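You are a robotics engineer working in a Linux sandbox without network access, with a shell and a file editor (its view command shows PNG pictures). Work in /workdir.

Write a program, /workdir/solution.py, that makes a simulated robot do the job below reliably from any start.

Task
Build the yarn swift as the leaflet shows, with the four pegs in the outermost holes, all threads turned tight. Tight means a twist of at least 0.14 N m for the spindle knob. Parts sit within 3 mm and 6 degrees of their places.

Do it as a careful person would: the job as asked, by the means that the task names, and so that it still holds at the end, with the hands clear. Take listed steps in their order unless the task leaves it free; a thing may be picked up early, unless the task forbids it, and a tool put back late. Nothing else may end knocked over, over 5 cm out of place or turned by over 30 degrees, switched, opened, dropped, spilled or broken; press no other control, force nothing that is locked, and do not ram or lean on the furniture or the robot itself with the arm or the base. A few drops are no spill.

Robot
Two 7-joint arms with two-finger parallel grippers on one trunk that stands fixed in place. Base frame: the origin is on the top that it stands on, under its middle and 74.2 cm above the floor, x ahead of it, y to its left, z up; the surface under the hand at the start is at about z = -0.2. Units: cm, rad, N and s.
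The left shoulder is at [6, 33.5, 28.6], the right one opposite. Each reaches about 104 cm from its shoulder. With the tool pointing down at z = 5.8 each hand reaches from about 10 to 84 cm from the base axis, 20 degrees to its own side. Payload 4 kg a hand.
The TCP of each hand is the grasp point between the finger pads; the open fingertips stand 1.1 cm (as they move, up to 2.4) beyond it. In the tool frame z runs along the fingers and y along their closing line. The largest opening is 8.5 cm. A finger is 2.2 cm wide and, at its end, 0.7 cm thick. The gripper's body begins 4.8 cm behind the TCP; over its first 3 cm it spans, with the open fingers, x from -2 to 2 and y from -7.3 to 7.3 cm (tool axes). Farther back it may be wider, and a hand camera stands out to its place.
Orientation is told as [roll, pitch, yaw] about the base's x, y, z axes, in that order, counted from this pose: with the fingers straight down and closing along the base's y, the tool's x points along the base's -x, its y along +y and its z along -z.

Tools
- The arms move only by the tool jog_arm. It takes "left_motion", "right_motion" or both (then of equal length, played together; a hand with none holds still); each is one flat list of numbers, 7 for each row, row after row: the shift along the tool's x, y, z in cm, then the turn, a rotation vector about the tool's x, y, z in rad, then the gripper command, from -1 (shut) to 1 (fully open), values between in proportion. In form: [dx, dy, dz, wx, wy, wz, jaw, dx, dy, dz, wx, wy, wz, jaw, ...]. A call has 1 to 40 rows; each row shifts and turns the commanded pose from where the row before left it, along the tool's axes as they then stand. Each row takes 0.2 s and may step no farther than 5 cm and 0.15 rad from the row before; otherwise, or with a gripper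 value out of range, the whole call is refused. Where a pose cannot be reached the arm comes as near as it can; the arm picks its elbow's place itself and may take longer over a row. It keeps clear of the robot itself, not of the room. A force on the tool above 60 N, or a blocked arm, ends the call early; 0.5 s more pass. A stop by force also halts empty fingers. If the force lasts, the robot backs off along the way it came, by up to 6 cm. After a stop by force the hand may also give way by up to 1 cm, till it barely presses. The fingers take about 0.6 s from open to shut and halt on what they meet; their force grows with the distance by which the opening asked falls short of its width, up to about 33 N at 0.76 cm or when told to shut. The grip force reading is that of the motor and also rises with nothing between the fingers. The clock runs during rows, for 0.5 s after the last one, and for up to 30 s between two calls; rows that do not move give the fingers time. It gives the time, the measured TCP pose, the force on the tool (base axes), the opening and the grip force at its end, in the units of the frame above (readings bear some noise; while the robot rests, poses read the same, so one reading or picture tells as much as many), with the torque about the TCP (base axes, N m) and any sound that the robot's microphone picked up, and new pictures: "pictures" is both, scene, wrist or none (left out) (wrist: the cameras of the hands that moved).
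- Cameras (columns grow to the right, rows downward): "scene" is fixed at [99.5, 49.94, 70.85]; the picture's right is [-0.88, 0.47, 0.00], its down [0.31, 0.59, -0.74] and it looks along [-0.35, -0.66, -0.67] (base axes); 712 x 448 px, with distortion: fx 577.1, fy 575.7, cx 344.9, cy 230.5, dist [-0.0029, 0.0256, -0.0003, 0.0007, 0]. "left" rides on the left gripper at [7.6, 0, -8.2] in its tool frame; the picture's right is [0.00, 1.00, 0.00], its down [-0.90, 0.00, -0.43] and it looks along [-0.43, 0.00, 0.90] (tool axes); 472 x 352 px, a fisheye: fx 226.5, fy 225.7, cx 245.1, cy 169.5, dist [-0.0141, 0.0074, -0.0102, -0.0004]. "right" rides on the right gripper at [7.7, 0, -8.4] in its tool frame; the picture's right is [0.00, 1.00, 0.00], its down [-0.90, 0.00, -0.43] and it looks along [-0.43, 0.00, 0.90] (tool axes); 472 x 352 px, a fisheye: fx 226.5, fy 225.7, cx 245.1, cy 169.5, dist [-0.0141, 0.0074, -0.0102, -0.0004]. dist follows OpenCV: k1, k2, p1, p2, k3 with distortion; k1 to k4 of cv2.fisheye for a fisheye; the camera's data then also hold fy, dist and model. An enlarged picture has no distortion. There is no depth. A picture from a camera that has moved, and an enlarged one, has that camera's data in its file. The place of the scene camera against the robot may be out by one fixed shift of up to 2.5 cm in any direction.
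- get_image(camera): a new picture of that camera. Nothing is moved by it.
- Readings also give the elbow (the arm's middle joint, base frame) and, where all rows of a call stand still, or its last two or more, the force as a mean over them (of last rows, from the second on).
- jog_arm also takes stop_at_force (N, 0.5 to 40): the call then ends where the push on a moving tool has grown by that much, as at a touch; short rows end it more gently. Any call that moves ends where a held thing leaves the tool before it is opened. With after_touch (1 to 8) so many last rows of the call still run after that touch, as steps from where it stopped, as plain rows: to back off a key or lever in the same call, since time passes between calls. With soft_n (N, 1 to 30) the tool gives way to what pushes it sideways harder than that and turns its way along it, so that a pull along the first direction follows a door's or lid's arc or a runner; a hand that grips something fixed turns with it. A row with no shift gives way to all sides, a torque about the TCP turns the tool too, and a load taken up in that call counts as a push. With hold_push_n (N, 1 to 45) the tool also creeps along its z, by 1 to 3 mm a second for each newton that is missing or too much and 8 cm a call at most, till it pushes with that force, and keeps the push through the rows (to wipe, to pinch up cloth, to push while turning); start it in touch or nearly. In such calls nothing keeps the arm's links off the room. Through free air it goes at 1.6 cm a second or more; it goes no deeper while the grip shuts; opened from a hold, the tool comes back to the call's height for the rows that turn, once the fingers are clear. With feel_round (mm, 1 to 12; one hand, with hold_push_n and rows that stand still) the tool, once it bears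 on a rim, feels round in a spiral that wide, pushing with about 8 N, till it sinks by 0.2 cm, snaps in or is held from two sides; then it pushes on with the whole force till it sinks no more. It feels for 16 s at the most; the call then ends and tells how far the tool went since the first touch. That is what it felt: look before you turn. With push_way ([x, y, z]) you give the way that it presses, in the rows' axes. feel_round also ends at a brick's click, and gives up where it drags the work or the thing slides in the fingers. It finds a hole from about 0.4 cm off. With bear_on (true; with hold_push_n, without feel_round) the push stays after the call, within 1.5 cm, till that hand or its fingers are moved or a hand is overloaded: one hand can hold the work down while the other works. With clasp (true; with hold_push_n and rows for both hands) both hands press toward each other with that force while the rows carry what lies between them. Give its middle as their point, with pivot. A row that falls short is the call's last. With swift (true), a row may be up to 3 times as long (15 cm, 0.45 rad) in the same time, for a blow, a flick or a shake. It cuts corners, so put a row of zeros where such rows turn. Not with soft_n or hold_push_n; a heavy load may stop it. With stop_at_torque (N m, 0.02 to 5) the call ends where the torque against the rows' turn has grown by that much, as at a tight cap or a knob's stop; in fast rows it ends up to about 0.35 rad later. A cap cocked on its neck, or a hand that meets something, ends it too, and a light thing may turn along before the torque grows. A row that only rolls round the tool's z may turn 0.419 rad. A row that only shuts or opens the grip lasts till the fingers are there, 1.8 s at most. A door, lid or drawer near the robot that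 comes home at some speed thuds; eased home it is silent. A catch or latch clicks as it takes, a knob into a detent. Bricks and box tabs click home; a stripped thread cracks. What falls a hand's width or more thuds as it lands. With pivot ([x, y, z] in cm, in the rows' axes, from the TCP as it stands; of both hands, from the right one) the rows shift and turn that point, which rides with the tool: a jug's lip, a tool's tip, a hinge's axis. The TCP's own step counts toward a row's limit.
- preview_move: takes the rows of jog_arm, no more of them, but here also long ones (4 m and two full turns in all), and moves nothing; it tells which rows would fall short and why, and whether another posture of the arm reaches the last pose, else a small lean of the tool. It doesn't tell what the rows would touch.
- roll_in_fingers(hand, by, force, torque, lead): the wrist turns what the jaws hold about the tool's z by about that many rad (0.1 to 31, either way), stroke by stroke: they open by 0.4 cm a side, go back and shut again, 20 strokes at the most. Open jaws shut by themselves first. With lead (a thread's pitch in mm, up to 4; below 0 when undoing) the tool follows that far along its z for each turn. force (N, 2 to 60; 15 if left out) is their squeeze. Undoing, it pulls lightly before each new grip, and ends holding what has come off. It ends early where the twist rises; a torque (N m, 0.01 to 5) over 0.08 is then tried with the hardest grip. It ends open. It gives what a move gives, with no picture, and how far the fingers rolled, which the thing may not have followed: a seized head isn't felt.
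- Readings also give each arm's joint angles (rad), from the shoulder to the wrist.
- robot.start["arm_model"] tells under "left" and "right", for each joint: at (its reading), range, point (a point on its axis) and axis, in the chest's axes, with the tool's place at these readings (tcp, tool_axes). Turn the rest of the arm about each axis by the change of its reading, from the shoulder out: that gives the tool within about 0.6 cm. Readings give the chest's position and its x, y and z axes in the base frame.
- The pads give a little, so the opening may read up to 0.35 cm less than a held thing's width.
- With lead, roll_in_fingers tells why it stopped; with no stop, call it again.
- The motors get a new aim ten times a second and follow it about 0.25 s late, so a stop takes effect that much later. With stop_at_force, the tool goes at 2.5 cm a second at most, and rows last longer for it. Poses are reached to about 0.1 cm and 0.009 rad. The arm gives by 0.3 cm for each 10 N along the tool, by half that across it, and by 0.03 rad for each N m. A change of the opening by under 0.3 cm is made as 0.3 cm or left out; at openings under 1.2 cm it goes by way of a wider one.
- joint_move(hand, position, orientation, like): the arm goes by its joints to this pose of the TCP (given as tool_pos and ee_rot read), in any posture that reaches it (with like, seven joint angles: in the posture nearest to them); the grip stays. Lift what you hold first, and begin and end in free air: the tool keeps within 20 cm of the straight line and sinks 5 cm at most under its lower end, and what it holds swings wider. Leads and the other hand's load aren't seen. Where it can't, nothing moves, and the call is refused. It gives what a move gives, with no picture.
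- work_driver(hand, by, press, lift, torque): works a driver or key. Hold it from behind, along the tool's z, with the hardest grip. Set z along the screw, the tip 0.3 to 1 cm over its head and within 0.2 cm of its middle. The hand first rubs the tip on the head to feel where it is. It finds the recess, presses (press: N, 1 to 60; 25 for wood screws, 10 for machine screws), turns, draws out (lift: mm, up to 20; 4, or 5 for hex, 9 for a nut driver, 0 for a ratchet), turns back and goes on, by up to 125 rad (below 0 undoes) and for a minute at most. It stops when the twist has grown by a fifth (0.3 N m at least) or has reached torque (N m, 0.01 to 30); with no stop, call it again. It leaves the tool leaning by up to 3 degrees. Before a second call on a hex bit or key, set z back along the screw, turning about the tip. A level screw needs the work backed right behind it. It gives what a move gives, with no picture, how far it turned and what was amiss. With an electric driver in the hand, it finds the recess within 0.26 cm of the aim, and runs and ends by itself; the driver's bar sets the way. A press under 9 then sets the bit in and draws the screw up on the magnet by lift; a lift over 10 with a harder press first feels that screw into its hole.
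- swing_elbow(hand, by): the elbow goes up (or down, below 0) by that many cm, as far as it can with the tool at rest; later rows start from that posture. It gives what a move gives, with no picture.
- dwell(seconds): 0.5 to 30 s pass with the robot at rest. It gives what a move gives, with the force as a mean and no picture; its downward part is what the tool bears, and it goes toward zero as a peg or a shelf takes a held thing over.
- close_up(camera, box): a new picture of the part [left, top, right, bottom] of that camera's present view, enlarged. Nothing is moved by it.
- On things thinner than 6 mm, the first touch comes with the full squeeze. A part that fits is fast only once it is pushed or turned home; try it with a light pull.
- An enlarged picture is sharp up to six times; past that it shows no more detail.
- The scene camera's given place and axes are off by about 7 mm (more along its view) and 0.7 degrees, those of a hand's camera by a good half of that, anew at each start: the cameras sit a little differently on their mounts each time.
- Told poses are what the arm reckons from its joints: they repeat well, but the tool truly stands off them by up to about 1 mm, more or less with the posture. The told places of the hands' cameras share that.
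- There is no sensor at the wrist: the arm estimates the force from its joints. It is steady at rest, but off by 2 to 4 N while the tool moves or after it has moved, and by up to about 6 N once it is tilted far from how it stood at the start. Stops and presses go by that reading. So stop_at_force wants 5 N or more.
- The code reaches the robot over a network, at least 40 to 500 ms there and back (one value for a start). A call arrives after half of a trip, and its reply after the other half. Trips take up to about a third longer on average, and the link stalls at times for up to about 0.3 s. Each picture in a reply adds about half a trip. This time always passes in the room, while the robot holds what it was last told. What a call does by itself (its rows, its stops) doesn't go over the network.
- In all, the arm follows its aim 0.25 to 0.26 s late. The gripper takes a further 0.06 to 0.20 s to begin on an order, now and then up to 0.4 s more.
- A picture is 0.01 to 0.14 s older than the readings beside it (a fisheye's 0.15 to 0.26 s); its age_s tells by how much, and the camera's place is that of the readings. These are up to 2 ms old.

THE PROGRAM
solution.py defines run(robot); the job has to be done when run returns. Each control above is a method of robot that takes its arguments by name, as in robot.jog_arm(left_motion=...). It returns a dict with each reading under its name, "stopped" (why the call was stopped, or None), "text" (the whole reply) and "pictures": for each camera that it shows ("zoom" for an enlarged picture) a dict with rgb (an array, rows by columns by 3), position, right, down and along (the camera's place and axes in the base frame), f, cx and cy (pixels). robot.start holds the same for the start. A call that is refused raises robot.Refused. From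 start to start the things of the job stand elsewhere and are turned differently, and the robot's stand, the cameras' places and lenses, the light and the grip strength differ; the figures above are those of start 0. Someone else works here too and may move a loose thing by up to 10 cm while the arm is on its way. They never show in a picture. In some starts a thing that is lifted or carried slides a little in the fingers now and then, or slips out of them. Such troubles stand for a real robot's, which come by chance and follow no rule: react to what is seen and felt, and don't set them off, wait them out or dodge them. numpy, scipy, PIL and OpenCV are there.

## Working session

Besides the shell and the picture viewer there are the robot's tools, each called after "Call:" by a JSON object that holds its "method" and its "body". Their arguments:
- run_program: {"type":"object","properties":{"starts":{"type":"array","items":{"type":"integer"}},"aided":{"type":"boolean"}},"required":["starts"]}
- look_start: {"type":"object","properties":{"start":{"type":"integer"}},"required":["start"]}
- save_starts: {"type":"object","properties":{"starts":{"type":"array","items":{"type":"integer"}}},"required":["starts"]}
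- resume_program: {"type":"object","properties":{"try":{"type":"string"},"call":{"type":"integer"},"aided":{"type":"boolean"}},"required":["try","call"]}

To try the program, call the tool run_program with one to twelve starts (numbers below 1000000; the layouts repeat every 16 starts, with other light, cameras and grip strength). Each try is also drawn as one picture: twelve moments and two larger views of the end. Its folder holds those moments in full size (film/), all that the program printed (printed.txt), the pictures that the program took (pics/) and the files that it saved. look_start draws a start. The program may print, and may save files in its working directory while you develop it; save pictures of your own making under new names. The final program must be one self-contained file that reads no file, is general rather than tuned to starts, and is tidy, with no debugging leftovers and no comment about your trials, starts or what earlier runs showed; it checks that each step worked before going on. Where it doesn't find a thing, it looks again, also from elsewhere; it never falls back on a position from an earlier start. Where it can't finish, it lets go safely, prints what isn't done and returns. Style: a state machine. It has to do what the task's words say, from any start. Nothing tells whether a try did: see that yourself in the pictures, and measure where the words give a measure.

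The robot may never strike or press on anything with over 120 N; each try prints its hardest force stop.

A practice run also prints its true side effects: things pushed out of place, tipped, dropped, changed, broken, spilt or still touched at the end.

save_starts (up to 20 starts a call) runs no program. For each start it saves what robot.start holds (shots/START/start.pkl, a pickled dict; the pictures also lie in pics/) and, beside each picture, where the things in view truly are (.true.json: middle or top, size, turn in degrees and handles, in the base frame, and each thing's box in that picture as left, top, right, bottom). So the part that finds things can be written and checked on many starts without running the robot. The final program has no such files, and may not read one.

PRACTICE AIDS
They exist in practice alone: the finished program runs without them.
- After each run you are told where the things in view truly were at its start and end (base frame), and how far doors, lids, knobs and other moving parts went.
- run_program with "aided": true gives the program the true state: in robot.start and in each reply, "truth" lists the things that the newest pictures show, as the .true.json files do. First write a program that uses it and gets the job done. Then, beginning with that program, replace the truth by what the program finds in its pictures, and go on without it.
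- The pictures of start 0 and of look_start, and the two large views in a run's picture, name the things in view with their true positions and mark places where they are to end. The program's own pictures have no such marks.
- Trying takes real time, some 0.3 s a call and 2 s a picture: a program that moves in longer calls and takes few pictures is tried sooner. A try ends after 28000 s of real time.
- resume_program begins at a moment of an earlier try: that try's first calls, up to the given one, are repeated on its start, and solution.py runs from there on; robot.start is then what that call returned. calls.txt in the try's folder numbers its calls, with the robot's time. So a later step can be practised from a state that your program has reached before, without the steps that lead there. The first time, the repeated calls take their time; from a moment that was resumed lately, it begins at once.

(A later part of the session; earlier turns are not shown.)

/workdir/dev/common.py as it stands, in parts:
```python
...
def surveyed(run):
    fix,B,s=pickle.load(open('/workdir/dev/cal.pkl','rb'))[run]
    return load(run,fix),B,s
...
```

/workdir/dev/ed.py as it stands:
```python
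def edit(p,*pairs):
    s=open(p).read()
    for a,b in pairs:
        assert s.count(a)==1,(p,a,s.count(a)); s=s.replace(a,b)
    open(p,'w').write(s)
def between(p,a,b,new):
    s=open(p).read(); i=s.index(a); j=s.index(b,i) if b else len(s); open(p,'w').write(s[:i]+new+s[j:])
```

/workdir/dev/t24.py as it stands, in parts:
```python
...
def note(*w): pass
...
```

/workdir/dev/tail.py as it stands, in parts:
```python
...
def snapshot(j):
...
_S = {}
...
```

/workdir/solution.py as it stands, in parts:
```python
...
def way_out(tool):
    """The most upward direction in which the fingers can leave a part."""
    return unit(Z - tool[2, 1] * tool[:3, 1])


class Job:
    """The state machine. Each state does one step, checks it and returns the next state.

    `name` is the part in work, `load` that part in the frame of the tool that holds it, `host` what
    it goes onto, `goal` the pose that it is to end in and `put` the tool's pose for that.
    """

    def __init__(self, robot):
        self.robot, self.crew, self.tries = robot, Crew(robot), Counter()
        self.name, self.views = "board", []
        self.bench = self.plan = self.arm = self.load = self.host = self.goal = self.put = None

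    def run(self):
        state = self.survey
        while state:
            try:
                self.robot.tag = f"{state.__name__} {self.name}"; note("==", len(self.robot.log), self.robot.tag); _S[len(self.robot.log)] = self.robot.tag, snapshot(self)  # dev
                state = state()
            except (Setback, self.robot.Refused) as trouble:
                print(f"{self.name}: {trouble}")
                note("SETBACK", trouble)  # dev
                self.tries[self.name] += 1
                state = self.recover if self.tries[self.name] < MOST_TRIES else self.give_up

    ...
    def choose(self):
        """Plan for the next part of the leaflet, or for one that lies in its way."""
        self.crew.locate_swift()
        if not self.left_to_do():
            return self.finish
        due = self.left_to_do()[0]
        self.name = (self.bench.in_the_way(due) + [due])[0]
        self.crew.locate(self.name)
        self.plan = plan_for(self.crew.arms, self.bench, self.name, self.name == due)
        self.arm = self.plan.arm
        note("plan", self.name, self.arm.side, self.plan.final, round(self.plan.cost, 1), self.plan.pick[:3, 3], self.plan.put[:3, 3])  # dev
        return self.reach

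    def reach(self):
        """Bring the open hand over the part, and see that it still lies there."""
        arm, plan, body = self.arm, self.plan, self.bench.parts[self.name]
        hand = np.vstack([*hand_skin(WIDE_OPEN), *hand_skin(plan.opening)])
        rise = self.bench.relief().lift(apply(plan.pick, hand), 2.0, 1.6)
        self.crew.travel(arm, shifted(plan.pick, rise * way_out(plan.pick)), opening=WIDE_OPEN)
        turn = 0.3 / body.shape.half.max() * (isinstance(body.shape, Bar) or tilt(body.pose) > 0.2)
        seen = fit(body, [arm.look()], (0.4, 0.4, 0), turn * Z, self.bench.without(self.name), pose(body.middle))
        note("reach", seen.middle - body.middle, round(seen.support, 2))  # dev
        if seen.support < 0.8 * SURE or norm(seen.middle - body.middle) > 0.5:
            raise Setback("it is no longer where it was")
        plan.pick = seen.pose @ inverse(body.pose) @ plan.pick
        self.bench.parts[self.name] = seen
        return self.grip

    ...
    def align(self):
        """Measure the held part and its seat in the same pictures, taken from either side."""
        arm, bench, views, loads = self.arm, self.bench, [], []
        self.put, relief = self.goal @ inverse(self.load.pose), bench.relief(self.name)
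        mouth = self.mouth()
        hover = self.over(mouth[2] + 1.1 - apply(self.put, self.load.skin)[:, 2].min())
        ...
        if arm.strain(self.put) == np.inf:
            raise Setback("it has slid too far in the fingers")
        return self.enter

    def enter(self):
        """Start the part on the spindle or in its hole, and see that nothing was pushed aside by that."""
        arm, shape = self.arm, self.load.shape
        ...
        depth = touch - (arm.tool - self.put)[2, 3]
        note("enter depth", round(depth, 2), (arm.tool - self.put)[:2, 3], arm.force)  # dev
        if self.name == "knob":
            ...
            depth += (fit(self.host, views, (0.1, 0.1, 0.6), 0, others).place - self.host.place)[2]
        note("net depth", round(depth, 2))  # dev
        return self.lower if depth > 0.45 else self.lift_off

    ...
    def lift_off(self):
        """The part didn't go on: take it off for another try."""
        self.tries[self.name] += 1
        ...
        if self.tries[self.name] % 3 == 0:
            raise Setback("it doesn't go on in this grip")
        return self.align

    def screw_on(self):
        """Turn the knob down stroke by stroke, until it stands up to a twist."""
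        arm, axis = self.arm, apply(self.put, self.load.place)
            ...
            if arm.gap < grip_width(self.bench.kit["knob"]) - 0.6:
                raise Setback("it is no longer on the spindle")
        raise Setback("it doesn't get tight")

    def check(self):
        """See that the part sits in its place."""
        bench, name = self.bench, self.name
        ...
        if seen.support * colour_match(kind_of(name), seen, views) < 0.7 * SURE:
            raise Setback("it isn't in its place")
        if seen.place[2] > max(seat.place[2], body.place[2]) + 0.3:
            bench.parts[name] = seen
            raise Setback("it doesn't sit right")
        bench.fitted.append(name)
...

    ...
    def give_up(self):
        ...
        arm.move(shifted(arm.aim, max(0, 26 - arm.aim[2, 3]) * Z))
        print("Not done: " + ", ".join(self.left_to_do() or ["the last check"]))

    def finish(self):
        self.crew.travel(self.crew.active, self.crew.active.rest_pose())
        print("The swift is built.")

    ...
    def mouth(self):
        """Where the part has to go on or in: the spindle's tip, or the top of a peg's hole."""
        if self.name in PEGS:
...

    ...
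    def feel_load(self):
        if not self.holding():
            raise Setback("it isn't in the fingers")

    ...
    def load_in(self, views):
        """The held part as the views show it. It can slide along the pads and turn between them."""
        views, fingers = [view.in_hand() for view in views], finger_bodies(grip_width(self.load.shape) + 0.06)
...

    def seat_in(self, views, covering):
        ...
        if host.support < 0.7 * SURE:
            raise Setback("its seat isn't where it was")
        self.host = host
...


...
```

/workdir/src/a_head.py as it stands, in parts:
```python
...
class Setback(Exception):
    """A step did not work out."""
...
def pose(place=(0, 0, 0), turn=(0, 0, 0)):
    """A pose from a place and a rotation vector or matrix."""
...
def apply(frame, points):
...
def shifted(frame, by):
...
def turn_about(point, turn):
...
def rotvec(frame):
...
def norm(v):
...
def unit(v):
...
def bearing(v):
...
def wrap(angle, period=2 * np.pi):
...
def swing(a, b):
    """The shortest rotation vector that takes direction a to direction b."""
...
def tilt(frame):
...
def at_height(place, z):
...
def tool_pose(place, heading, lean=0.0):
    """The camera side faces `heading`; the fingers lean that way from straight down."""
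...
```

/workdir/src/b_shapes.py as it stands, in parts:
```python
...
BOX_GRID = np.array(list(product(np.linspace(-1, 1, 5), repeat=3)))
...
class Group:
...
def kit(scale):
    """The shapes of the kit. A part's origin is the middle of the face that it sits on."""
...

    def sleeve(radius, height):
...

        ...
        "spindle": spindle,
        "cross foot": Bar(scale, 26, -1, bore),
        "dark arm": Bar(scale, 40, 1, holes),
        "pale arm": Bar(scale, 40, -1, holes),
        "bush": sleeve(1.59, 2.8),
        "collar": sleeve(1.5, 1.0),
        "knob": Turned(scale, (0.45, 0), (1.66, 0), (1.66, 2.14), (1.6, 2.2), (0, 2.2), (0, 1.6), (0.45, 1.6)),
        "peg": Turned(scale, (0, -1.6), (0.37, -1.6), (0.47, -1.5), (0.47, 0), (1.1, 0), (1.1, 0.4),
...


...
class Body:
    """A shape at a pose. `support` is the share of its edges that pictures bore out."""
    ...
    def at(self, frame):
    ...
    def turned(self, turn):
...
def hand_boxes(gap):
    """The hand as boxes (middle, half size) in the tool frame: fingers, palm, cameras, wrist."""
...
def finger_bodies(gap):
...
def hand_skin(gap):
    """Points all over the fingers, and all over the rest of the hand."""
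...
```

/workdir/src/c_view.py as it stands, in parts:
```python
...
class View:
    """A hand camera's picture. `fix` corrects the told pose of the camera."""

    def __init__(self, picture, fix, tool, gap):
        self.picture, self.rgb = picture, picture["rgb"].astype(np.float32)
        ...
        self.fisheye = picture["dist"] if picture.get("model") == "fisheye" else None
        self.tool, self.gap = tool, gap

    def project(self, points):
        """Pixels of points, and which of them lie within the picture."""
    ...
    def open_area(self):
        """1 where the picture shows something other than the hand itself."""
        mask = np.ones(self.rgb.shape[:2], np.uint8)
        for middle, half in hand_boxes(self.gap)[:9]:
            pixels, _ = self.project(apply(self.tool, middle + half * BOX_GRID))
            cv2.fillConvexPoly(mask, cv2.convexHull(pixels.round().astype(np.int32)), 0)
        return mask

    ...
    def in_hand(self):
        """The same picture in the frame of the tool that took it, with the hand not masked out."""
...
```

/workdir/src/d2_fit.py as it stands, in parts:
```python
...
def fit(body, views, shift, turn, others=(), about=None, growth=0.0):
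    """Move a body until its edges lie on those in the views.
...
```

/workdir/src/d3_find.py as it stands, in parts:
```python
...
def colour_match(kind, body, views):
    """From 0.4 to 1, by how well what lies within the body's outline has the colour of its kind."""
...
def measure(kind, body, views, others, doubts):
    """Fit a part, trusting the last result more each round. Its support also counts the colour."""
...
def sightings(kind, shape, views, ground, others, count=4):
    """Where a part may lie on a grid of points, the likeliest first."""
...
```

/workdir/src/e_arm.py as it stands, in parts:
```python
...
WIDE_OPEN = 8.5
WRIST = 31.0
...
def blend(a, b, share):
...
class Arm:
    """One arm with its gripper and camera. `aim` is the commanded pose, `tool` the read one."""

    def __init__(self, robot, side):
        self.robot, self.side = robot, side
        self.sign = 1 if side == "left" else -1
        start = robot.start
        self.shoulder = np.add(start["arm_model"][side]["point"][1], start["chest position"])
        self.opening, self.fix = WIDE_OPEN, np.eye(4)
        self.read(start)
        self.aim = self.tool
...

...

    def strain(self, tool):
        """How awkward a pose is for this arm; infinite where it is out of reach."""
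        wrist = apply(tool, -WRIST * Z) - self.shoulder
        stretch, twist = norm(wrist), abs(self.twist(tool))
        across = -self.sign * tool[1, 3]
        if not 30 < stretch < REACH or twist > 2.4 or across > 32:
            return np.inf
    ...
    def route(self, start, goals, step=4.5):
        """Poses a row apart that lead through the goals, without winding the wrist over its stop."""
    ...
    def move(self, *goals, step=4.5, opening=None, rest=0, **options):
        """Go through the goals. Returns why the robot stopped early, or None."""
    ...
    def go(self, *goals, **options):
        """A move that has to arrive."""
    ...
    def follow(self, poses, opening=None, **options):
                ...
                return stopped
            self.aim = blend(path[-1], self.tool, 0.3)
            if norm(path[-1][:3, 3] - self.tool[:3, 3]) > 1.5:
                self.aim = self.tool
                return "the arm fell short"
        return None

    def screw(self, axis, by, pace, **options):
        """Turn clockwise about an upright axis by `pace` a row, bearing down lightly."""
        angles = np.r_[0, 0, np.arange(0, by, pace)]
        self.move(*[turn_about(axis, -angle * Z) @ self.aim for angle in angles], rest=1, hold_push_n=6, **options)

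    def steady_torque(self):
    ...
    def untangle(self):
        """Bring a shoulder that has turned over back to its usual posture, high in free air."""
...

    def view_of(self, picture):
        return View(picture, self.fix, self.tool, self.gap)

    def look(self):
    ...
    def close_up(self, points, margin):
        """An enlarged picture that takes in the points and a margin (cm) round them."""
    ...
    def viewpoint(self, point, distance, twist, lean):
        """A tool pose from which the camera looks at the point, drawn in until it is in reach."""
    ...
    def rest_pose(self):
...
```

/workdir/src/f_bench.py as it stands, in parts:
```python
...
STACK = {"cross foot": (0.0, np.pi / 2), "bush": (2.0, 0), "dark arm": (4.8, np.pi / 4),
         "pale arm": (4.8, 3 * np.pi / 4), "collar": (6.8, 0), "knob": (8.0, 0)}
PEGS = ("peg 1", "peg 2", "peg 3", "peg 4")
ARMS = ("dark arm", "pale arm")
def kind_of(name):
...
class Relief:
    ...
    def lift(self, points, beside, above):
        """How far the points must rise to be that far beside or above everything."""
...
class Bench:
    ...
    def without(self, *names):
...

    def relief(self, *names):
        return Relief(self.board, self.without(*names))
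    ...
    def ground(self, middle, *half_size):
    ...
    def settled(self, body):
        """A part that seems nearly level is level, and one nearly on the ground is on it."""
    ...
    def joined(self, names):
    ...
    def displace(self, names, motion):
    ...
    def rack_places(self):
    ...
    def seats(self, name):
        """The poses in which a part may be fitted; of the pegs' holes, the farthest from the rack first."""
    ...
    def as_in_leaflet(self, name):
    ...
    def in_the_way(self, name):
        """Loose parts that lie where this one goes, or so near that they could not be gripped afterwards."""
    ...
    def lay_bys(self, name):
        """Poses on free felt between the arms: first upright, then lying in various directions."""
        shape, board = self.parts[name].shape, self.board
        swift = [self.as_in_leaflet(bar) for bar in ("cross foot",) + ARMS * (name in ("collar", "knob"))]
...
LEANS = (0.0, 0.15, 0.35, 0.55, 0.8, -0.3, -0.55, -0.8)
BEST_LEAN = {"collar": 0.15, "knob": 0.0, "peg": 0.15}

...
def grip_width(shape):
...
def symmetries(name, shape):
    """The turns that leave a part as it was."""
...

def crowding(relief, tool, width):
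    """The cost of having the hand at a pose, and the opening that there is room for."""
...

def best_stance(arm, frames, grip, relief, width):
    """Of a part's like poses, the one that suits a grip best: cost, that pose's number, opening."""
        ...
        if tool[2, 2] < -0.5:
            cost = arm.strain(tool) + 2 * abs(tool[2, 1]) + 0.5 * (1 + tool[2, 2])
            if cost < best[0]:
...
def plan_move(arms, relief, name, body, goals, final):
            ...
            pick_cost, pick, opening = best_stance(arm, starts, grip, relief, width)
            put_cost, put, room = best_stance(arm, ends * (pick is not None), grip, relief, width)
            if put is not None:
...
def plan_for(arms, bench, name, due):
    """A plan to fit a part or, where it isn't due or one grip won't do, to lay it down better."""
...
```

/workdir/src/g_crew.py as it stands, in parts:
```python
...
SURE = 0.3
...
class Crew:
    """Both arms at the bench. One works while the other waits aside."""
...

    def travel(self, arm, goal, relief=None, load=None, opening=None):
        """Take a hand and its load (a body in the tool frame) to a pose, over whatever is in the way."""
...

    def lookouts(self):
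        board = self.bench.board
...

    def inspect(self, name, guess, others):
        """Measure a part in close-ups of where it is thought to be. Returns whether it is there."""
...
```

View /workdir/v/a.png

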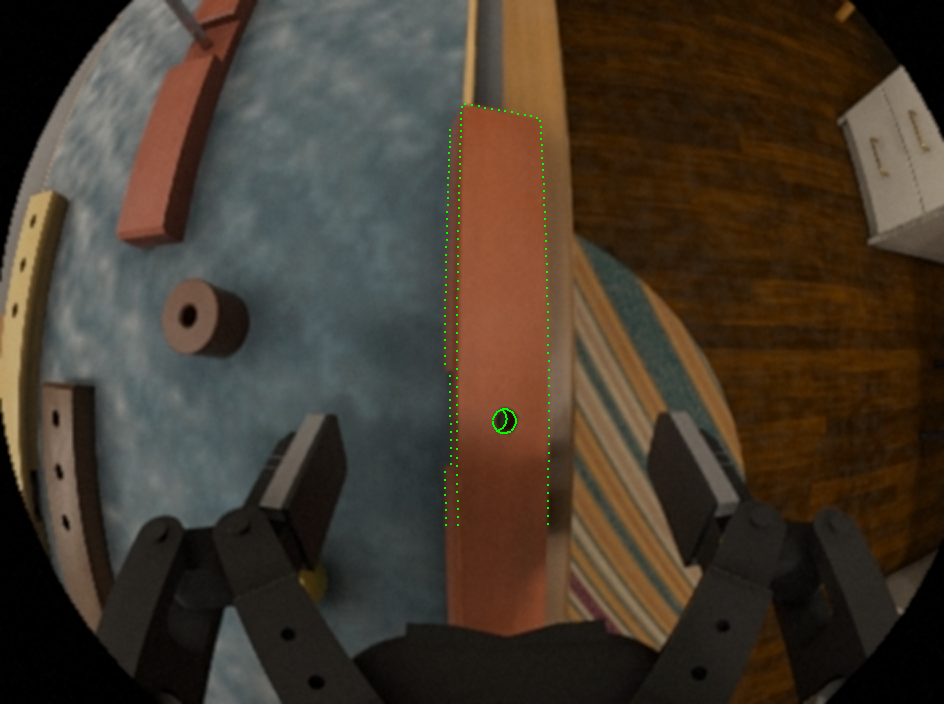

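```bash
cd /workdir && cat > /tmp/e1.py <<'EOF'
import sys; sys.path.insert(0,'/workdir/dev')
from ed import *
edit('src/b_shapes.py',('(1.66, 0), (1.66, 2.14), (1.6, 2.2), (0, 2.2)','(1.66, 0), (1.645, 2.2), (0, 2.2)'),('sleeve(1.5, 1.0)','sleeve(1.49, 1.0)'))
edit('src/c_view.py',('def __init__(self, picture, fix, tool, gap):','def __init__(self, picture, fix, tool, gap, load=None):'),
('self.tool, self.gap = tool, gap','self.tool, self.gap, self.load = tool, gap, load'),
('other than the hand itself."""','other than the hand and its load."""'),
('''        for middle, half in hand_boxes(self.gap)[:9]:
            pixels, _ = self.project(apply(self.tool, middle + half * BOX_GRID))
''','''        hand = [middle + half * BOX_GRID for middle, half in hand_boxes(self.gap)[:9]]
        for points in hand + ([self.load.skin] if self.load else []):
            pixels, _ = self.project(apply(self.tool, points))
'''))
edit('src/e_arm.py',('''    """One arm with its gripper and camera. `aim` is the commanded pose, `tool` the read one."""
''','''    """One arm with its gripper and camera.

    `aim` is the commanded pose, `tool` the read one, `load` the held part in the tool's frame.
    """
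'''),
('''        self.shoulder = np.add(start["arm_model"][side]["point"][1], start["chest position"])
        self.opening, self.fix = WIDE_OPEN, np.eye(4)
''','''        first_joint, second_joint = start["arm_model"][side]["point"][:2]
        self.shoulder = at_height(first_joint, second_joint[2]) + start["chest position"]
        self.opening, self.fix, self.load = WIDE_OPEN, np.eye(4), None
'''),
('''    def strain(self, tool):
        """How awkward a pose is for this arm; infinite where it is out of reach."""
        wrist = apply(tool, -WRIST * Z) - self.shoulder
        stretch, twist = norm(wrist), abs(self.twist(tool))
        across = -self.sign * tool[1, 3]
''','''    def strain(self, tool, leeway=0.0):
        """How awkward a pose is, with leeway to either side and above; infinite where it is out of reach."""
        wrist = apply(tool, -WRIST * Z) - self.shoulder
        stretch = norm(wrist + np.copysign(leeway, wrist @ tool[:3, 1]) * tool[:3, 1] + 2 * leeway * Z)
        twist, across = abs(self.twist(tool)), -self.sign * tool[1, 3]
'''),
('''            self.aim = blend(path[-1], self.tool, 0.3)
            if norm(path[-1][:3, 3] - self.tool[:3, 3]) > 1.5:
                self.aim = self.tool
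''','''            short = norm((path[-1] - self.tool)[:3, 3])
            self.aim = blend(path[-1], self.tool, 0.3 if short < 0.5 else 1.0)
            if short > 1.5:
'''),
('''    def view_of(self, picture):
        return View(picture, self.fix, self.tool, self.gap)
''','''    def hull(self):
        """Points all over the hand, opened wide if it is empty, and all over its load as it may sag."""
        points = list(hand_skin(round(self.gap)))
        if not self.load:
            return np.vstack([*points, *hand_skin(WIDE_OPEN)])
        skin, up = self.load.skin, self.tool[2, :3]
        return np.vstack([*points, skin, skin - np.outer(0.5 + 0.2 * norm(np.cross(skin, up)), up)])

    def view_of(self, picture):
        return View(picture, self.fix, self.tool, self.gap, self.load)
'''),
('def screw(self, axis, by, pace, **options):','def screw(self, axis, by, pace, push, **options):'),('a row, bearing down lightly.','a row, bearing down with a push (N).'),('hold_push_n=6','hold_push_n=push'))
edit('src/f_bench.py',('shape, board = self.parts[name].shape, self.board','shape, board = self.kit[kind_of(name)], self.board'),
('''def best_stance(arm, frames, grip, relief, width):''','''def best_stance(arm, frames, grip, relief, width, leeway=0.0):'''),
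('cost = arm.strain(tool) +','cost = arm.strain(tool, leeway) +'),
('ends * (pick is not None), grip, relief, width)','ends * (pick is not None), grip, relief, width, leeway(final))'),
('''def crowding(''','''def leeway(final):
    """The room to move that the arm needs round a pose: it looks at a final place from either side."""
    return SIDESTEP if final else 1.0


def crowding('''),
('BEST_LEAN = ','SIDESTEP = 4.0\nBEST_LEAN = '))
between('src/g_crew.py','    def travel(','    def lookouts(','''    def travel(self, arm, goal):
        """Take a hand and its load to a pose, over whatever is in the way."""
        if arm is not self.active:
            self.travel(self.active, self.active.rest_pose())
            self.active = arm
        relief, hull = self.bench.relief(), arm.hull()
        step, margin = (2.0, 1.2) if arm.load else (3.0, 2.0)
        path = [arm.aim] + arm.route(arm.aim, [goal], step)
        straight = np.array([tool[2, 3] for tool in path])
        needed = straight + [relief.lift(apply(tool, hull), margin, 0.8 * margin) for tool in path]
        needed = np.maximum(needed, straight.min() if arm.load else straight)
        needed[[0, -1]] = np.maximum(needed, straight)[[0, -1]]
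        apart = np.abs(np.subtract.outer(*[np.arange(len(path))] * 2))
        rises = np.max(needed - step * np.maximum(apart - 1, 0), axis=1) - straight
        path = [shifted(tool, rise * Z) for tool, rise in zip(path, rises)]
        if not arm.load and arm.opening < WIDE_OPEN:
            arm.go(path.pop(0))
            arm.opening = WIDE_OPEN
        arm.go(*path, goal)

    def vantage(self, point, distance):
        """The arm and pose that suit a look at a point from above. A hand with a load does its own looking."""
        relief, options = self.bench.relief(), []
        hulls = {arm: arm.hull() for arm in ([self.active] if self.active.load else self.arms)}
        for arm, twist, lean in product(hulls, np.linspace(-2, 2, 9), (0.1, 0.35, 0.6)):
            tool = arm.viewpoint(point, distance, twist, lean)
            ends = [tool @ pose(side * Y) for side in (-5, 5)]
            rise = max(0, *[relief.lift(apply(end, hulls[arm]), 2.0, 1.6) for end in ends])
            tool = shifted(tool, rise * Z)
            slant = norm(unit((tool @ arm.mount)[:3, 3] - point)[:2])
            effort = 0.15 * abs(twist - arm.roll) + 0.6 * (arm is not self.active)
            strain = max(arm.strain(shifted(end, rise * Z)) for end in ends)
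            options.append((min(strain, 99) + 5 * slant ** 2 + rise / 5 + effort, arm, tool))
        return min(options, key=lambda option: option[0])[1:]

    def overlook(self, point):
        arm, tool = self.vantage(point, 27)
        self.travel(arm, tool)
        return arm.look()

    def close_ups(self, body):
        """Two enlarged pictures of a body from above."""
        arm, tool = self.vantage(body.middle, 17 + 0.45 * body.shape.half.max())
        views = []
        for side in (-5, 5):
            self.travel(arm, tool @ pose(side * Y))
            views.append(arm.close_up(body.skin, 2.0))
        return views

''')
between('src/g_crew.py','    def inspect(',None,'''    def candidates(self, name, views):
        """Where the views seem to show a part, anywhere on or near the board."""
        bench, kind = self.bench, kind_of(name)
        found = sightings(kind, bench.kit[kind], views, bench.ground(bench.board.place, 52, 28), bench.around(name))
        return [guess for guess in found[:3] if guess.support > 0.75 * SURE]

    def inspect(self, name, guess):
        """Measure a part in close-ups of where it is thought to be. Returns whether it is there."""
        kind, reach, others = kind_of(name), guess.shape.half.max() + 5, self.bench.around(name)
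        for _ in range(2):
            views = self.close_ups(guess)
            found = [measure(kind, guess, views, others, (0.5,))]
            found += sightings(kind, guess.shape, views, self.bench.ground(guess.middle, reach, reach), others, 2)[:2]
            body = max((measure(kind, body, views, others, (0.3, 0.15)) for body in found), key=lambda body: body.support)
            note("inspect", name, guess.middle, round(guess.support, 2), "->", body.middle, round(tilt(body.pose), 2), round(body.support, 2))  # dev
            in_full_view, guess = norm((body.middle - guess.middle)[:2]) < 1.8, body
            if in_full_view or body.support < 0.6 * SURE:
                break
        if body.support > SURE:
            self.bench.parts[name] = self.bench.settled(body)
        return body.support > SURE

    def locate(self, name, views=()):
        """Find a part: where it was last or the views show it, then afresh from all over the board."""
        lookouts, tried = self.lookouts(), []
        for guess in self.candidates(name, views)[:1] if views else [self.bench.parts[name]]:
            if self.inspect(name, guess):
                return
            lookouts = [guess.middle] + sorted(lookouts, key=lambda point: norm(point - guess.middle))
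        views = []
        for lookout in lookouts:
            views.append(self.overlook(lookout))
            for guess in self.candidates(name, views):
                if all(norm(guess.middle - place) > 2 for place in tried):
                    if self.inspect(name, guess):
                        return
                    tried.append(guess.middle)
        raise Setback(f"the {name} is nowhere in sight")

    def motion(self, names, views):
        """These parts of the swift as one body, whose pose is how the views show it to have moved."""
        bench = self.bench
        body, others, axis = bench.joined(names), bench.without(*names), pose(bench.parts["base"].place)
        yaws = np.linspace(-0.72, 0.72, 17) if len(names) > 1 else np.linspace(-1.53, 1.53, 35)
        best = max((fit(body.at(turn_about(axis[:3, 3], yaw * Z)), views, (0.6, 0.6, 0), 0.05 * Z, others, axis)
                    for yaw in yaws), key=lambda found: found.support)
        best = fit(best, views, (0.2, 0.2, 0), 0.02 * Z, others, best.pose @ axis)
        note("swift", names[0], apply(best.pose, axis[:3, 3]), round(np.degrees(rotvec(best.pose)[2]), 1), round(best.support, 2))  # dev
        return best

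    def locate_swift(self):
        """Measure where the swift stands, and how its arms are turned."""
        bench = self.bench
        cross = [name for name in bench.fitted if name in ARMS + PEGS]
        stand = [name for name in bench.fitted if name not in cross]
        for _ in range(3):
            views = self.close_ups(bench.joined(stand + cross[:2]))
            found = self.motion(stand, views)
            if found.support > 0.85 * SURE:
                bench.displace(bench.fitted, found.pose)
                if cross:
                    turn = rotvec(self.motion(cross[:2], views).pose)
                    bench.displace(cross, turn_about(bench.parts["base"].place, turn))
                return
            before = bench.parts["base"].pose
            self.locate("base")
            turn = wrap(rotvec(bench.parts["base"].pose @ inverse(before))[2], np.pi / min(len(stand), 2))
            after = pose(bench.parts["base"].place, turn * Z) @ pose(turn=before[:3, :3])
            bench.parts["base"].pose = before
            bench.displace(bench.fitted, after @ inverse(before))
        raise Setback("the swift can't be made out")


''')
edit('src/f_bench.py',('''    def relief(self, *names):''','''    def around(self, name):
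        """What may hide a part, and doesn't move with it."""
        return self.without(name, *(self.fitted if name == "base" else ()))

    def relief(self, *names):'''))
EOF
python3 /tmp/e1.py; cat > src/h_job.py <<'EOF'
# ---------------------------------------------------------------- the job

MOST_TRIES = 12
TIGHT = 0.2
WRIST_RANGE = 2.3


def way_out(tool):
    """The most upward direction in which the fingers can leave a part."""
    return unit(Z - tool[2, 1] * tool[:3, 1])


class Job:
    """The state machine. Each state does one step, checks it and returns the next state.

    `name` is the part in work, `goal` the pose that it is to end in and `host` what it goes onto there.
    """

    def __init__(self, robot):
        self.robot, self.crew, self.tries = robot, Crew(robot), Counter()
        self.name, self.views = "board", []
        self.bench = self.plan = self.goal = self.host = None

    def run(self):
        state = self.survey
        while state:
            try:
                self.robot.tag = f"{state.__name__} {self.name}"; note("==", len(self.robot.log), self.robot.tag); _S[len(self.robot.log)] = self.robot.tag, snapshot(self)  # dev
                state = state()
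            except (Setback, self.robot.Refused) as trouble:
                print(f"{self.name}: {trouble}")
                note("SETBACK", trouble)  # dev
                self.tries[self.name] += 1
                state = self.recover if self.tries[self.name] < MOST_TRIES else self.give_up

    # ---- states

    def survey(self):
        self.views = self.crew.survey()
        self.bench = self.crew.bench
        for peg, place in zip(PEGS, self.bench.rack_places()):
            self.bench.parts[peg] = Body(self.bench.kit["peg"], place)
        return self.take_stock

    def take_stock(self):
        self.views += [self.crew.overlook(point) for point in self.crew.lookouts()[:3]]
        for self.name in ("base", "pale arm", "dark arm", "cross foot", "collar", "bush", "knob"):
            if self.name not in self.bench.parts:
                self.crew.locate(self.name, self.views)
        self.views = []
        return self.choose

    def choose(self):
        """Plan for the next part of the leaflet, or for one that lies in its way."""
        self.crew.locate_swift()
        if not self.left_to_do():
            return self.finish
        due = self.left_to_do()[0]
        self.name = (self.bench.in_the_way(due) + [due])[0]
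        self.crew.locate(self.name)
        self.plan = plan_for(self.crew.arms, self.bench, self.name, self.name == due)
        note("plan", self.name, self.plan.arm.side, self.plan.final, round(self.plan.cost, 1), self.plan.pick[:3, 3], self.plan.put[:3, 3])  # dev
        return self.reach

    def reach(self):
        """Bring the open hand over the part, and see that it still lies there."""
        plan, body = self.plan, self.bench.parts[self.name]
        hand = np.vstack([*hand_skin(WIDE_OPEN), *hand_skin(plan.opening)])
        rise = self.bench.relief().lift(apply(plan.pick, hand), 2.0, 1.6)
        self.crew.travel(plan.arm, shifted(plan.pick, rise * way_out(plan.pick)))
        turn = 0.3 / body.shape.half.max() * (isinstance(body.shape, Bar) or tilt(body.pose) > 0.2)
        seen = fit(body, [self.arm.look()], (0.4, 0.4, 0), turn * Z, self.bench.without(self.name), pose(body.middle))
        note("reach", seen.middle - body.middle, round(seen.support, 2))  # dev
        if seen.support < 0.8 * SURE or norm(seen.middle - body.middle) > 0.5:
            raise Setback("it is no longer where it was")
        plan.pick = seen.pose @ inverse(body.pose) @ plan.pick
        self.bench.parts[self.name] = seen
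        return self.grip

    def grip(self):
        arm, plan, body = self.arm, self.plan, self.bench.parts[self.name]
        up = way_out(plan.pick)
        arm.go(shifted(plan.pick, (arm.aim - plan.pick)[:3, 3] @ up * up), opening=plan.opening)
        arm.move(plan.pick, step=0.5, rest=3, stop_at_force=10)
        if norm((arm.tool - plan.pick)[:3, 3]) > 0.4:
            raise Setback("the fingers didn't get down to it")
        arm.move(opening=0)
        arm.load = self.bench.parts.pop(self.name).at(inverse(plan.pick) @ body.pose)
        self.goal = plan.put @ arm.load.pose
        self.feel_load()
        off_goal = at_height((body.pose - self.goal)[:3, 3], 0)
        if self.name == "knob" and plan.final and norm(off_goal) < 0.5:
            self.goal = shifted(self.goal, off_goal)
            return self.screw_on
        arm.go(shifted(arm.aim, (0.6 - body.shape.bottom) * up), step=0.5)
        self.feel_load()
        return self.align if plan.final else self.lay_down

    def lay_down(self):
        arm = self.arm
        self.crew.travel(arm, self.over(2.0))
        arm.load = self.load_in([arm.close_up(self.held.middle, 8.0)])
        arm.go(self.over(2.0))
        arm.move(self.over(0.0), step=0.25, stop_at_force=6)
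        self.let_go()
        self.tries[self.name] += 1
        return self.choose if self.tries[self.name] < MOST_TRIES else self.give_up

    def align(self):
        """Measure the held part and its seat in the same pictures, taken from either side."""
        arm, views, since_slide = self.arm, [], 0
        near_side = np.copysign(SIDESTEP, (inverse(self.over(0.0)) @ arm.aim)[1, 3])
        for side in (near_side, -near_side):
            self.crew.travel(arm, self.over(self.clearance() + 1.1) @ pose(side * Y))
            self.feel_load()
            views.append(arm.close_up([self.mouth(), self.held.place, apply(self.held.pose, arm.load.shape.top * Z)], 3.0))
            seen = self.load_in(views[-1:])
            if norm(seen.place - arm.load.place) > 0.5:
                arm.load, since_slide = seen, len(views) - 1
        arm.load, self.goal = self.load_in(views[since_slide:]), self.seat_in(views)
        if arm.strain(self.over(self.clearance())) == np.inf:
            raise Setback("it has slid too far in the fingers")
        return self.enter

    def enter(self):
        """Start the part on the spindle or in its hole, and see that nothing was pushed aside by that."""
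        arm, before = self.arm, self.arm.load
        touch = self.clearance() - before.shape.half[2] * (isinstance(before.shape, Bar) and before.shape.notch < 0)
        arm.go(self.over(self.clearance() + 1.0), step=2.0)
        arm.go(self.over(touch + 0.5), step=1.0)
        arm.move(self.over(touch - 0.9), step=0.15, stop_at_force=6)
        self.feel_load()
        depth = touch - self.height()
        note("enter depth", round(depth, 2), (arm.tool - self.over(0))[:2, 3], arm.force)  # dev
        if self.name == "knob":
            return self.screw_on if depth > 0.2 else self.lift_off
        views = [arm.close_up([self.mouth(), self.held.middle], 4.0)]
        seen = self.load_in(views)
        depth -= norm(seen.place - before.place)
        if self.name in PEGS:
            depth += (fit(self.host, views, (0.1, 0.1, 0.6), 0, self.bench.without(*ARMS)).place - self.host.place)[2]
        note("net depth", round(depth, 2))  # dev
        if depth > 0.45:
            return self.lower
        arm.load = seen
        return self.lift_off

    def lower(self):
        for _ in range(2):
            self.arm.move(self.over(0.0 if self.name in PEGS else -0.15), step=0.25, stop_at_force=7)
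            self.feel_load()
            note("lower", (self.arm.tool - self.over(0))[:3, 3], self.arm.force)  # dev
            if self.height() < 0.6:
                self.let_go()
                return self.check
        return self.lift_off

    def lift_off(self):
        """The part didn't go on: take it off for another try."""
        self.arm.go(shifted(self.arm.aim, (self.clearance() + 1.2 - self.height()) * Z), step=0.8)
        if self.tries[self.name] % 3 == 2:
            raise Setback("it doesn't go on in this grip")
        self.tries[self.name] += 1
        return self.align

    def screw_on(self):
        """Turn the knob down stroke by stroke, until it stands up to a twist."""
        arm, axis, torque = self.arm, self.goal[:3, 3], 0.0
        wound_up = tool_pose(at_height(axis, self.over(0.0)[2, 3]), bearing(axis - arm.shoulder) + WRIST_RANGE)
        self.bench.parts["knob"], arm.load = arm.load.at(self.goal), None
        for _ in range(30):
            stroke = 0.2 if torque > TIGHT / 2 else arm.twist(arm.aim) + WRIST_RANGE
            arm.screw(axis, stroke, 0.135, 6, stop_at_torque=0.25)
            arm.screw(axis, 0.13, 0.04, 8)
            # The torque reading has an offset, which shows once the fingers are open.
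            torque = arm.steady_torque()
            note("stroke", round(arm.twist(arm.aim), 2), round(arm.roll, 2), (arm.tool - wound_up)[:3, 3], arm.gap)  # dev
            arm.move(opening=self.plan.opening)
            torque -= arm.steady_torque()
            note("torque", round(torque, 2))  # dev
            if torque > TIGHT:
                self.crew.locate_swift()
                self.goal = self.bench.parts["knob"].pose = self.bench.seats("knob")[0]
                return self.check
            arm.go(wound_up)
            arm.move(opening=0)
            if arm.gap < grip_width(self.bench.kit["knob"]) - 0.6:
                raise Setback("it is no longer on the spindle")
        raise Setback("it doesn't get tight")

    def check(self):
        """See that the part sits in its place."""
        bench, name, body = self.bench, self.name, self.bench.parts[self.name]
        views = self.crew.close_ups(body)
        seen = seat = body.at(self.host_in(views).pose @ self.goal)
        for doubt in (0.7, 0.15):
            seen = fit(seen, views, (0.05, 0.05, doubt), 0.03 * doubt * Z, bench.without(name))
        note("check", seen.middle - seat.middle, round(colour_match(kind_of(name), seen, views), 2), round(seen.support, 2))  # dev
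        if seen.support * colour_match(kind_of(name), seen, views) < 0.7 * SURE:
            raise Setback("it isn't in its place")
        if seen.place[2] > max(seat.place[2], body.place[2]) + 0.3:
            bench.parts[name] = seen
            raise Setback("it doesn't sit right")
        bench.fitted.append(name)
        return self.choose

    def recover(self):
        """Take stock of the hand after a setback."""
        arm = self.arm
        if arm.load and self.holding():
            return self.replan
        if arm.load:
            over_seat = self.plan.final and self.name != "knob" and norm((self.held.pose - self.goal)[:2, 3]) < 0.6
            if not over_seat:
                self.goal = shifted(self.held.pose, (self.bench.board.place[2] - self.held.skin[:, 2].min()) * Z)
            self.let_go()
            return self.check if over_seat else self.choose
        if arm.opening == 0:
            arm.move(opening=self.plan.opening)
        arm.untangle()
        return self.survey if not self.bench else self.take_stock if self.views else self.choose

    def replan(self):
        """Find a new way for a part that is still held: to its place or, for a new grip, aside."""
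        arm, bench, name = self.arm, self.bench, self.name
        self.crew.locate_swift()
        persist = self.plan.final and self.tries[name] % 3 > 0
        for final in (True,) * persist + (False,) + (True,) * self.plan.final:
            for goal in bench.seats(name) if final else bench.lay_bys(name):
                ends = [goal @ turn for turn in symmetries(name, arm.load.shape)]
                _, best, opening = best_stance(arm, ends, inverse(arm.load.pose), bench.relief(),
                                               grip_width(arm.load.shape), leeway(final), 0.0)
                if best is not None:
                    self.goal, self.plan.final, self.plan.opening = ends[best], final, opening
                    return self.align if final else self.lay_down
        return self.set_down

    def set_down(self):
        """Put the part on whatever is under it."""
        self.arm.move(shifted(self.arm.aim, -20 * Z), step=0.5, stop_at_force=6)
        self.goal = self.held.pose
        self.let_go()
        return self.choose if self.tries[self.name] < MOST_TRIES else self.give_up

    def give_up(self):
        arm = self.arm
        if arm.load and self.holding():
            return self.set_down
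        arm.move(opening=max(arm.opening, arm.gap + 1.0))
        arm.move(shifted(arm.aim, max(0, 26 - arm.aim[2, 3]) * Z))
        print("Not done: " + ", ".join(self.left_to_do() or ["the last check"]))
        return None

    def finish(self):
        self.crew.travel(self.arm, self.arm.rest_pose())
        print("The swift is built.")
        return None

    # ---- what the states share

    @property
    def arm(self):
        return self.crew.active

    @property
    def held(self):
        """The held part in the base frame."""
        return self.arm.load.at(self.arm.tool @ self.arm.load.pose)

    def left_to_do(self):
        return [name for name in (*STACK, *PEGS) if not self.bench or name not in self.bench.fitted]

    def over(self, height):
        """The tool's pose with the held part that high over its goal."""
        return shifted(self.goal @ inverse(self.arm.load.pose), height * Z)

    def height(self):
        return (self.held.pose - self.goal)[2, 3]

    def mouth(self):
        """Where the part has to go on or in: the spindle's tip, or the top of a peg's hole."""
        if self.name in PEGS:
            return self.goal[:3, 3]
        base = self.bench.parts["base"]
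        seated = self.bench.as_in_leaflet(self.name)
        return apply(base.pose, self.bench.kit["spindle"].top * Z) + seated.at(self.goal).middle - seated.middle

    def clearance(self):
        """How high over its goal the held part is clear of that."""
        return self.mouth()[2] - self.arm.load.at(self.goal).skin[:, 2].min()

    def holding(self):
        return -0.45 < self.arm.gap - grip_width(self.arm.load.shape) < 0.9

    def feel_load(self):
        if not self.holding():
            raise Setback("it isn't in the fingers")

    def let_go(self):
        self.arm.move(opening=max(self.plan.opening, self.arm.gap + 0.7, 2 * self.arm.load.shape.half[1] + 0.5))
        self.bench.parts[self.name], self.arm.load = self.arm.load.at(self.goal), None

    def load_in(self, views):
        """The held part as the views show it. It can slide along the pads and turn between them."""
        before, views, found = self.arm.load, [view.in_hand() for view in views], []
        fingers, pinch = finger_bodies(grip_width(before.shape) + 0.06), pose(1.5 * Z, swing(Z, -self.arm.tool[2, :3]))
        for sideways, downward in ((0.15, 0.15), (0.02, 0.6), (0.6, 0.6)):
            load = fit(before, views, (sideways, 0.1, downward), (0.01, downward / 4, 0.01), fingers, pinch)
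            found.append(fit(load, views, (0.15, 0.1, 0.15), (0.01, 0.04, 0.01), fingers, pinch))
        load = max(found, key=lambda body: body.support / (1 + 0.3 * norm(body.middle - before.middle)))
        note("load", load.place - before.place, rotvec(load.pose @ inverse(before.pose)), round(load.support, 2))  # dev
        return load if load.support > 0.7 * SURE else before

    def host_in(self, views):
        """What the part goes onto, as one body whose pose is how the views show it to have moved."""
        host, about = self.bench.host(self.name, self.goal), pose(self.mouth())
        others = [body for body in self.bench.without() if body not in host.shape.bodies]
        for doubt in (0.5, 0.15):
            host = fit(host, views, (doubt, doubt, 0.2), doubt / 15 * Z, others, host.pose @ about)
        note("host", apply(host.pose, about[:3, 3]) - about[:3, 3], rotvec(host.pose), round(host.support, 2))  # dev
        if host.support < 0.7 * SURE:
            raise Setback("its seat isn't where it was")
        return host

    def seat_in(self, views):
        """The goal as the views show it."""
        bench, self.host = self.bench, self.host_in(views)
        motion = self.host.pose
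        if self.name not in PEGS:
            spindle = Body(bench.kit["spindle"], motion @ bench.parts["base"].pose)
            tip = fit(spindle, views, 0.06, 0, [self.host])
            note("tip", tip.place - spindle.place, round(tip.support, 2))  # dev
            motion = shifted(motion, tip.place - spindle.place)
        if self.name == "pale arm":
            dark = fit(bench.joined(["dark arm"]).at(motion), views, 0.15, 0.03 * Z, about=pose(self.mouth()))
            note("dark", rotvec(dark.pose @ inverse(motion)), round(dark.support, 2))  # dev
            if dark.support < 0.8 * SURE:
                raise Setback("the dark arm has turned")
            motion = turn_about(tip.place, rotvec(dark.pose @ inverse(motion))) @ motion
        return motion @ self.goal


def run(robot):
    Job(robot).run()
EOF
```

```text
(no output)
```

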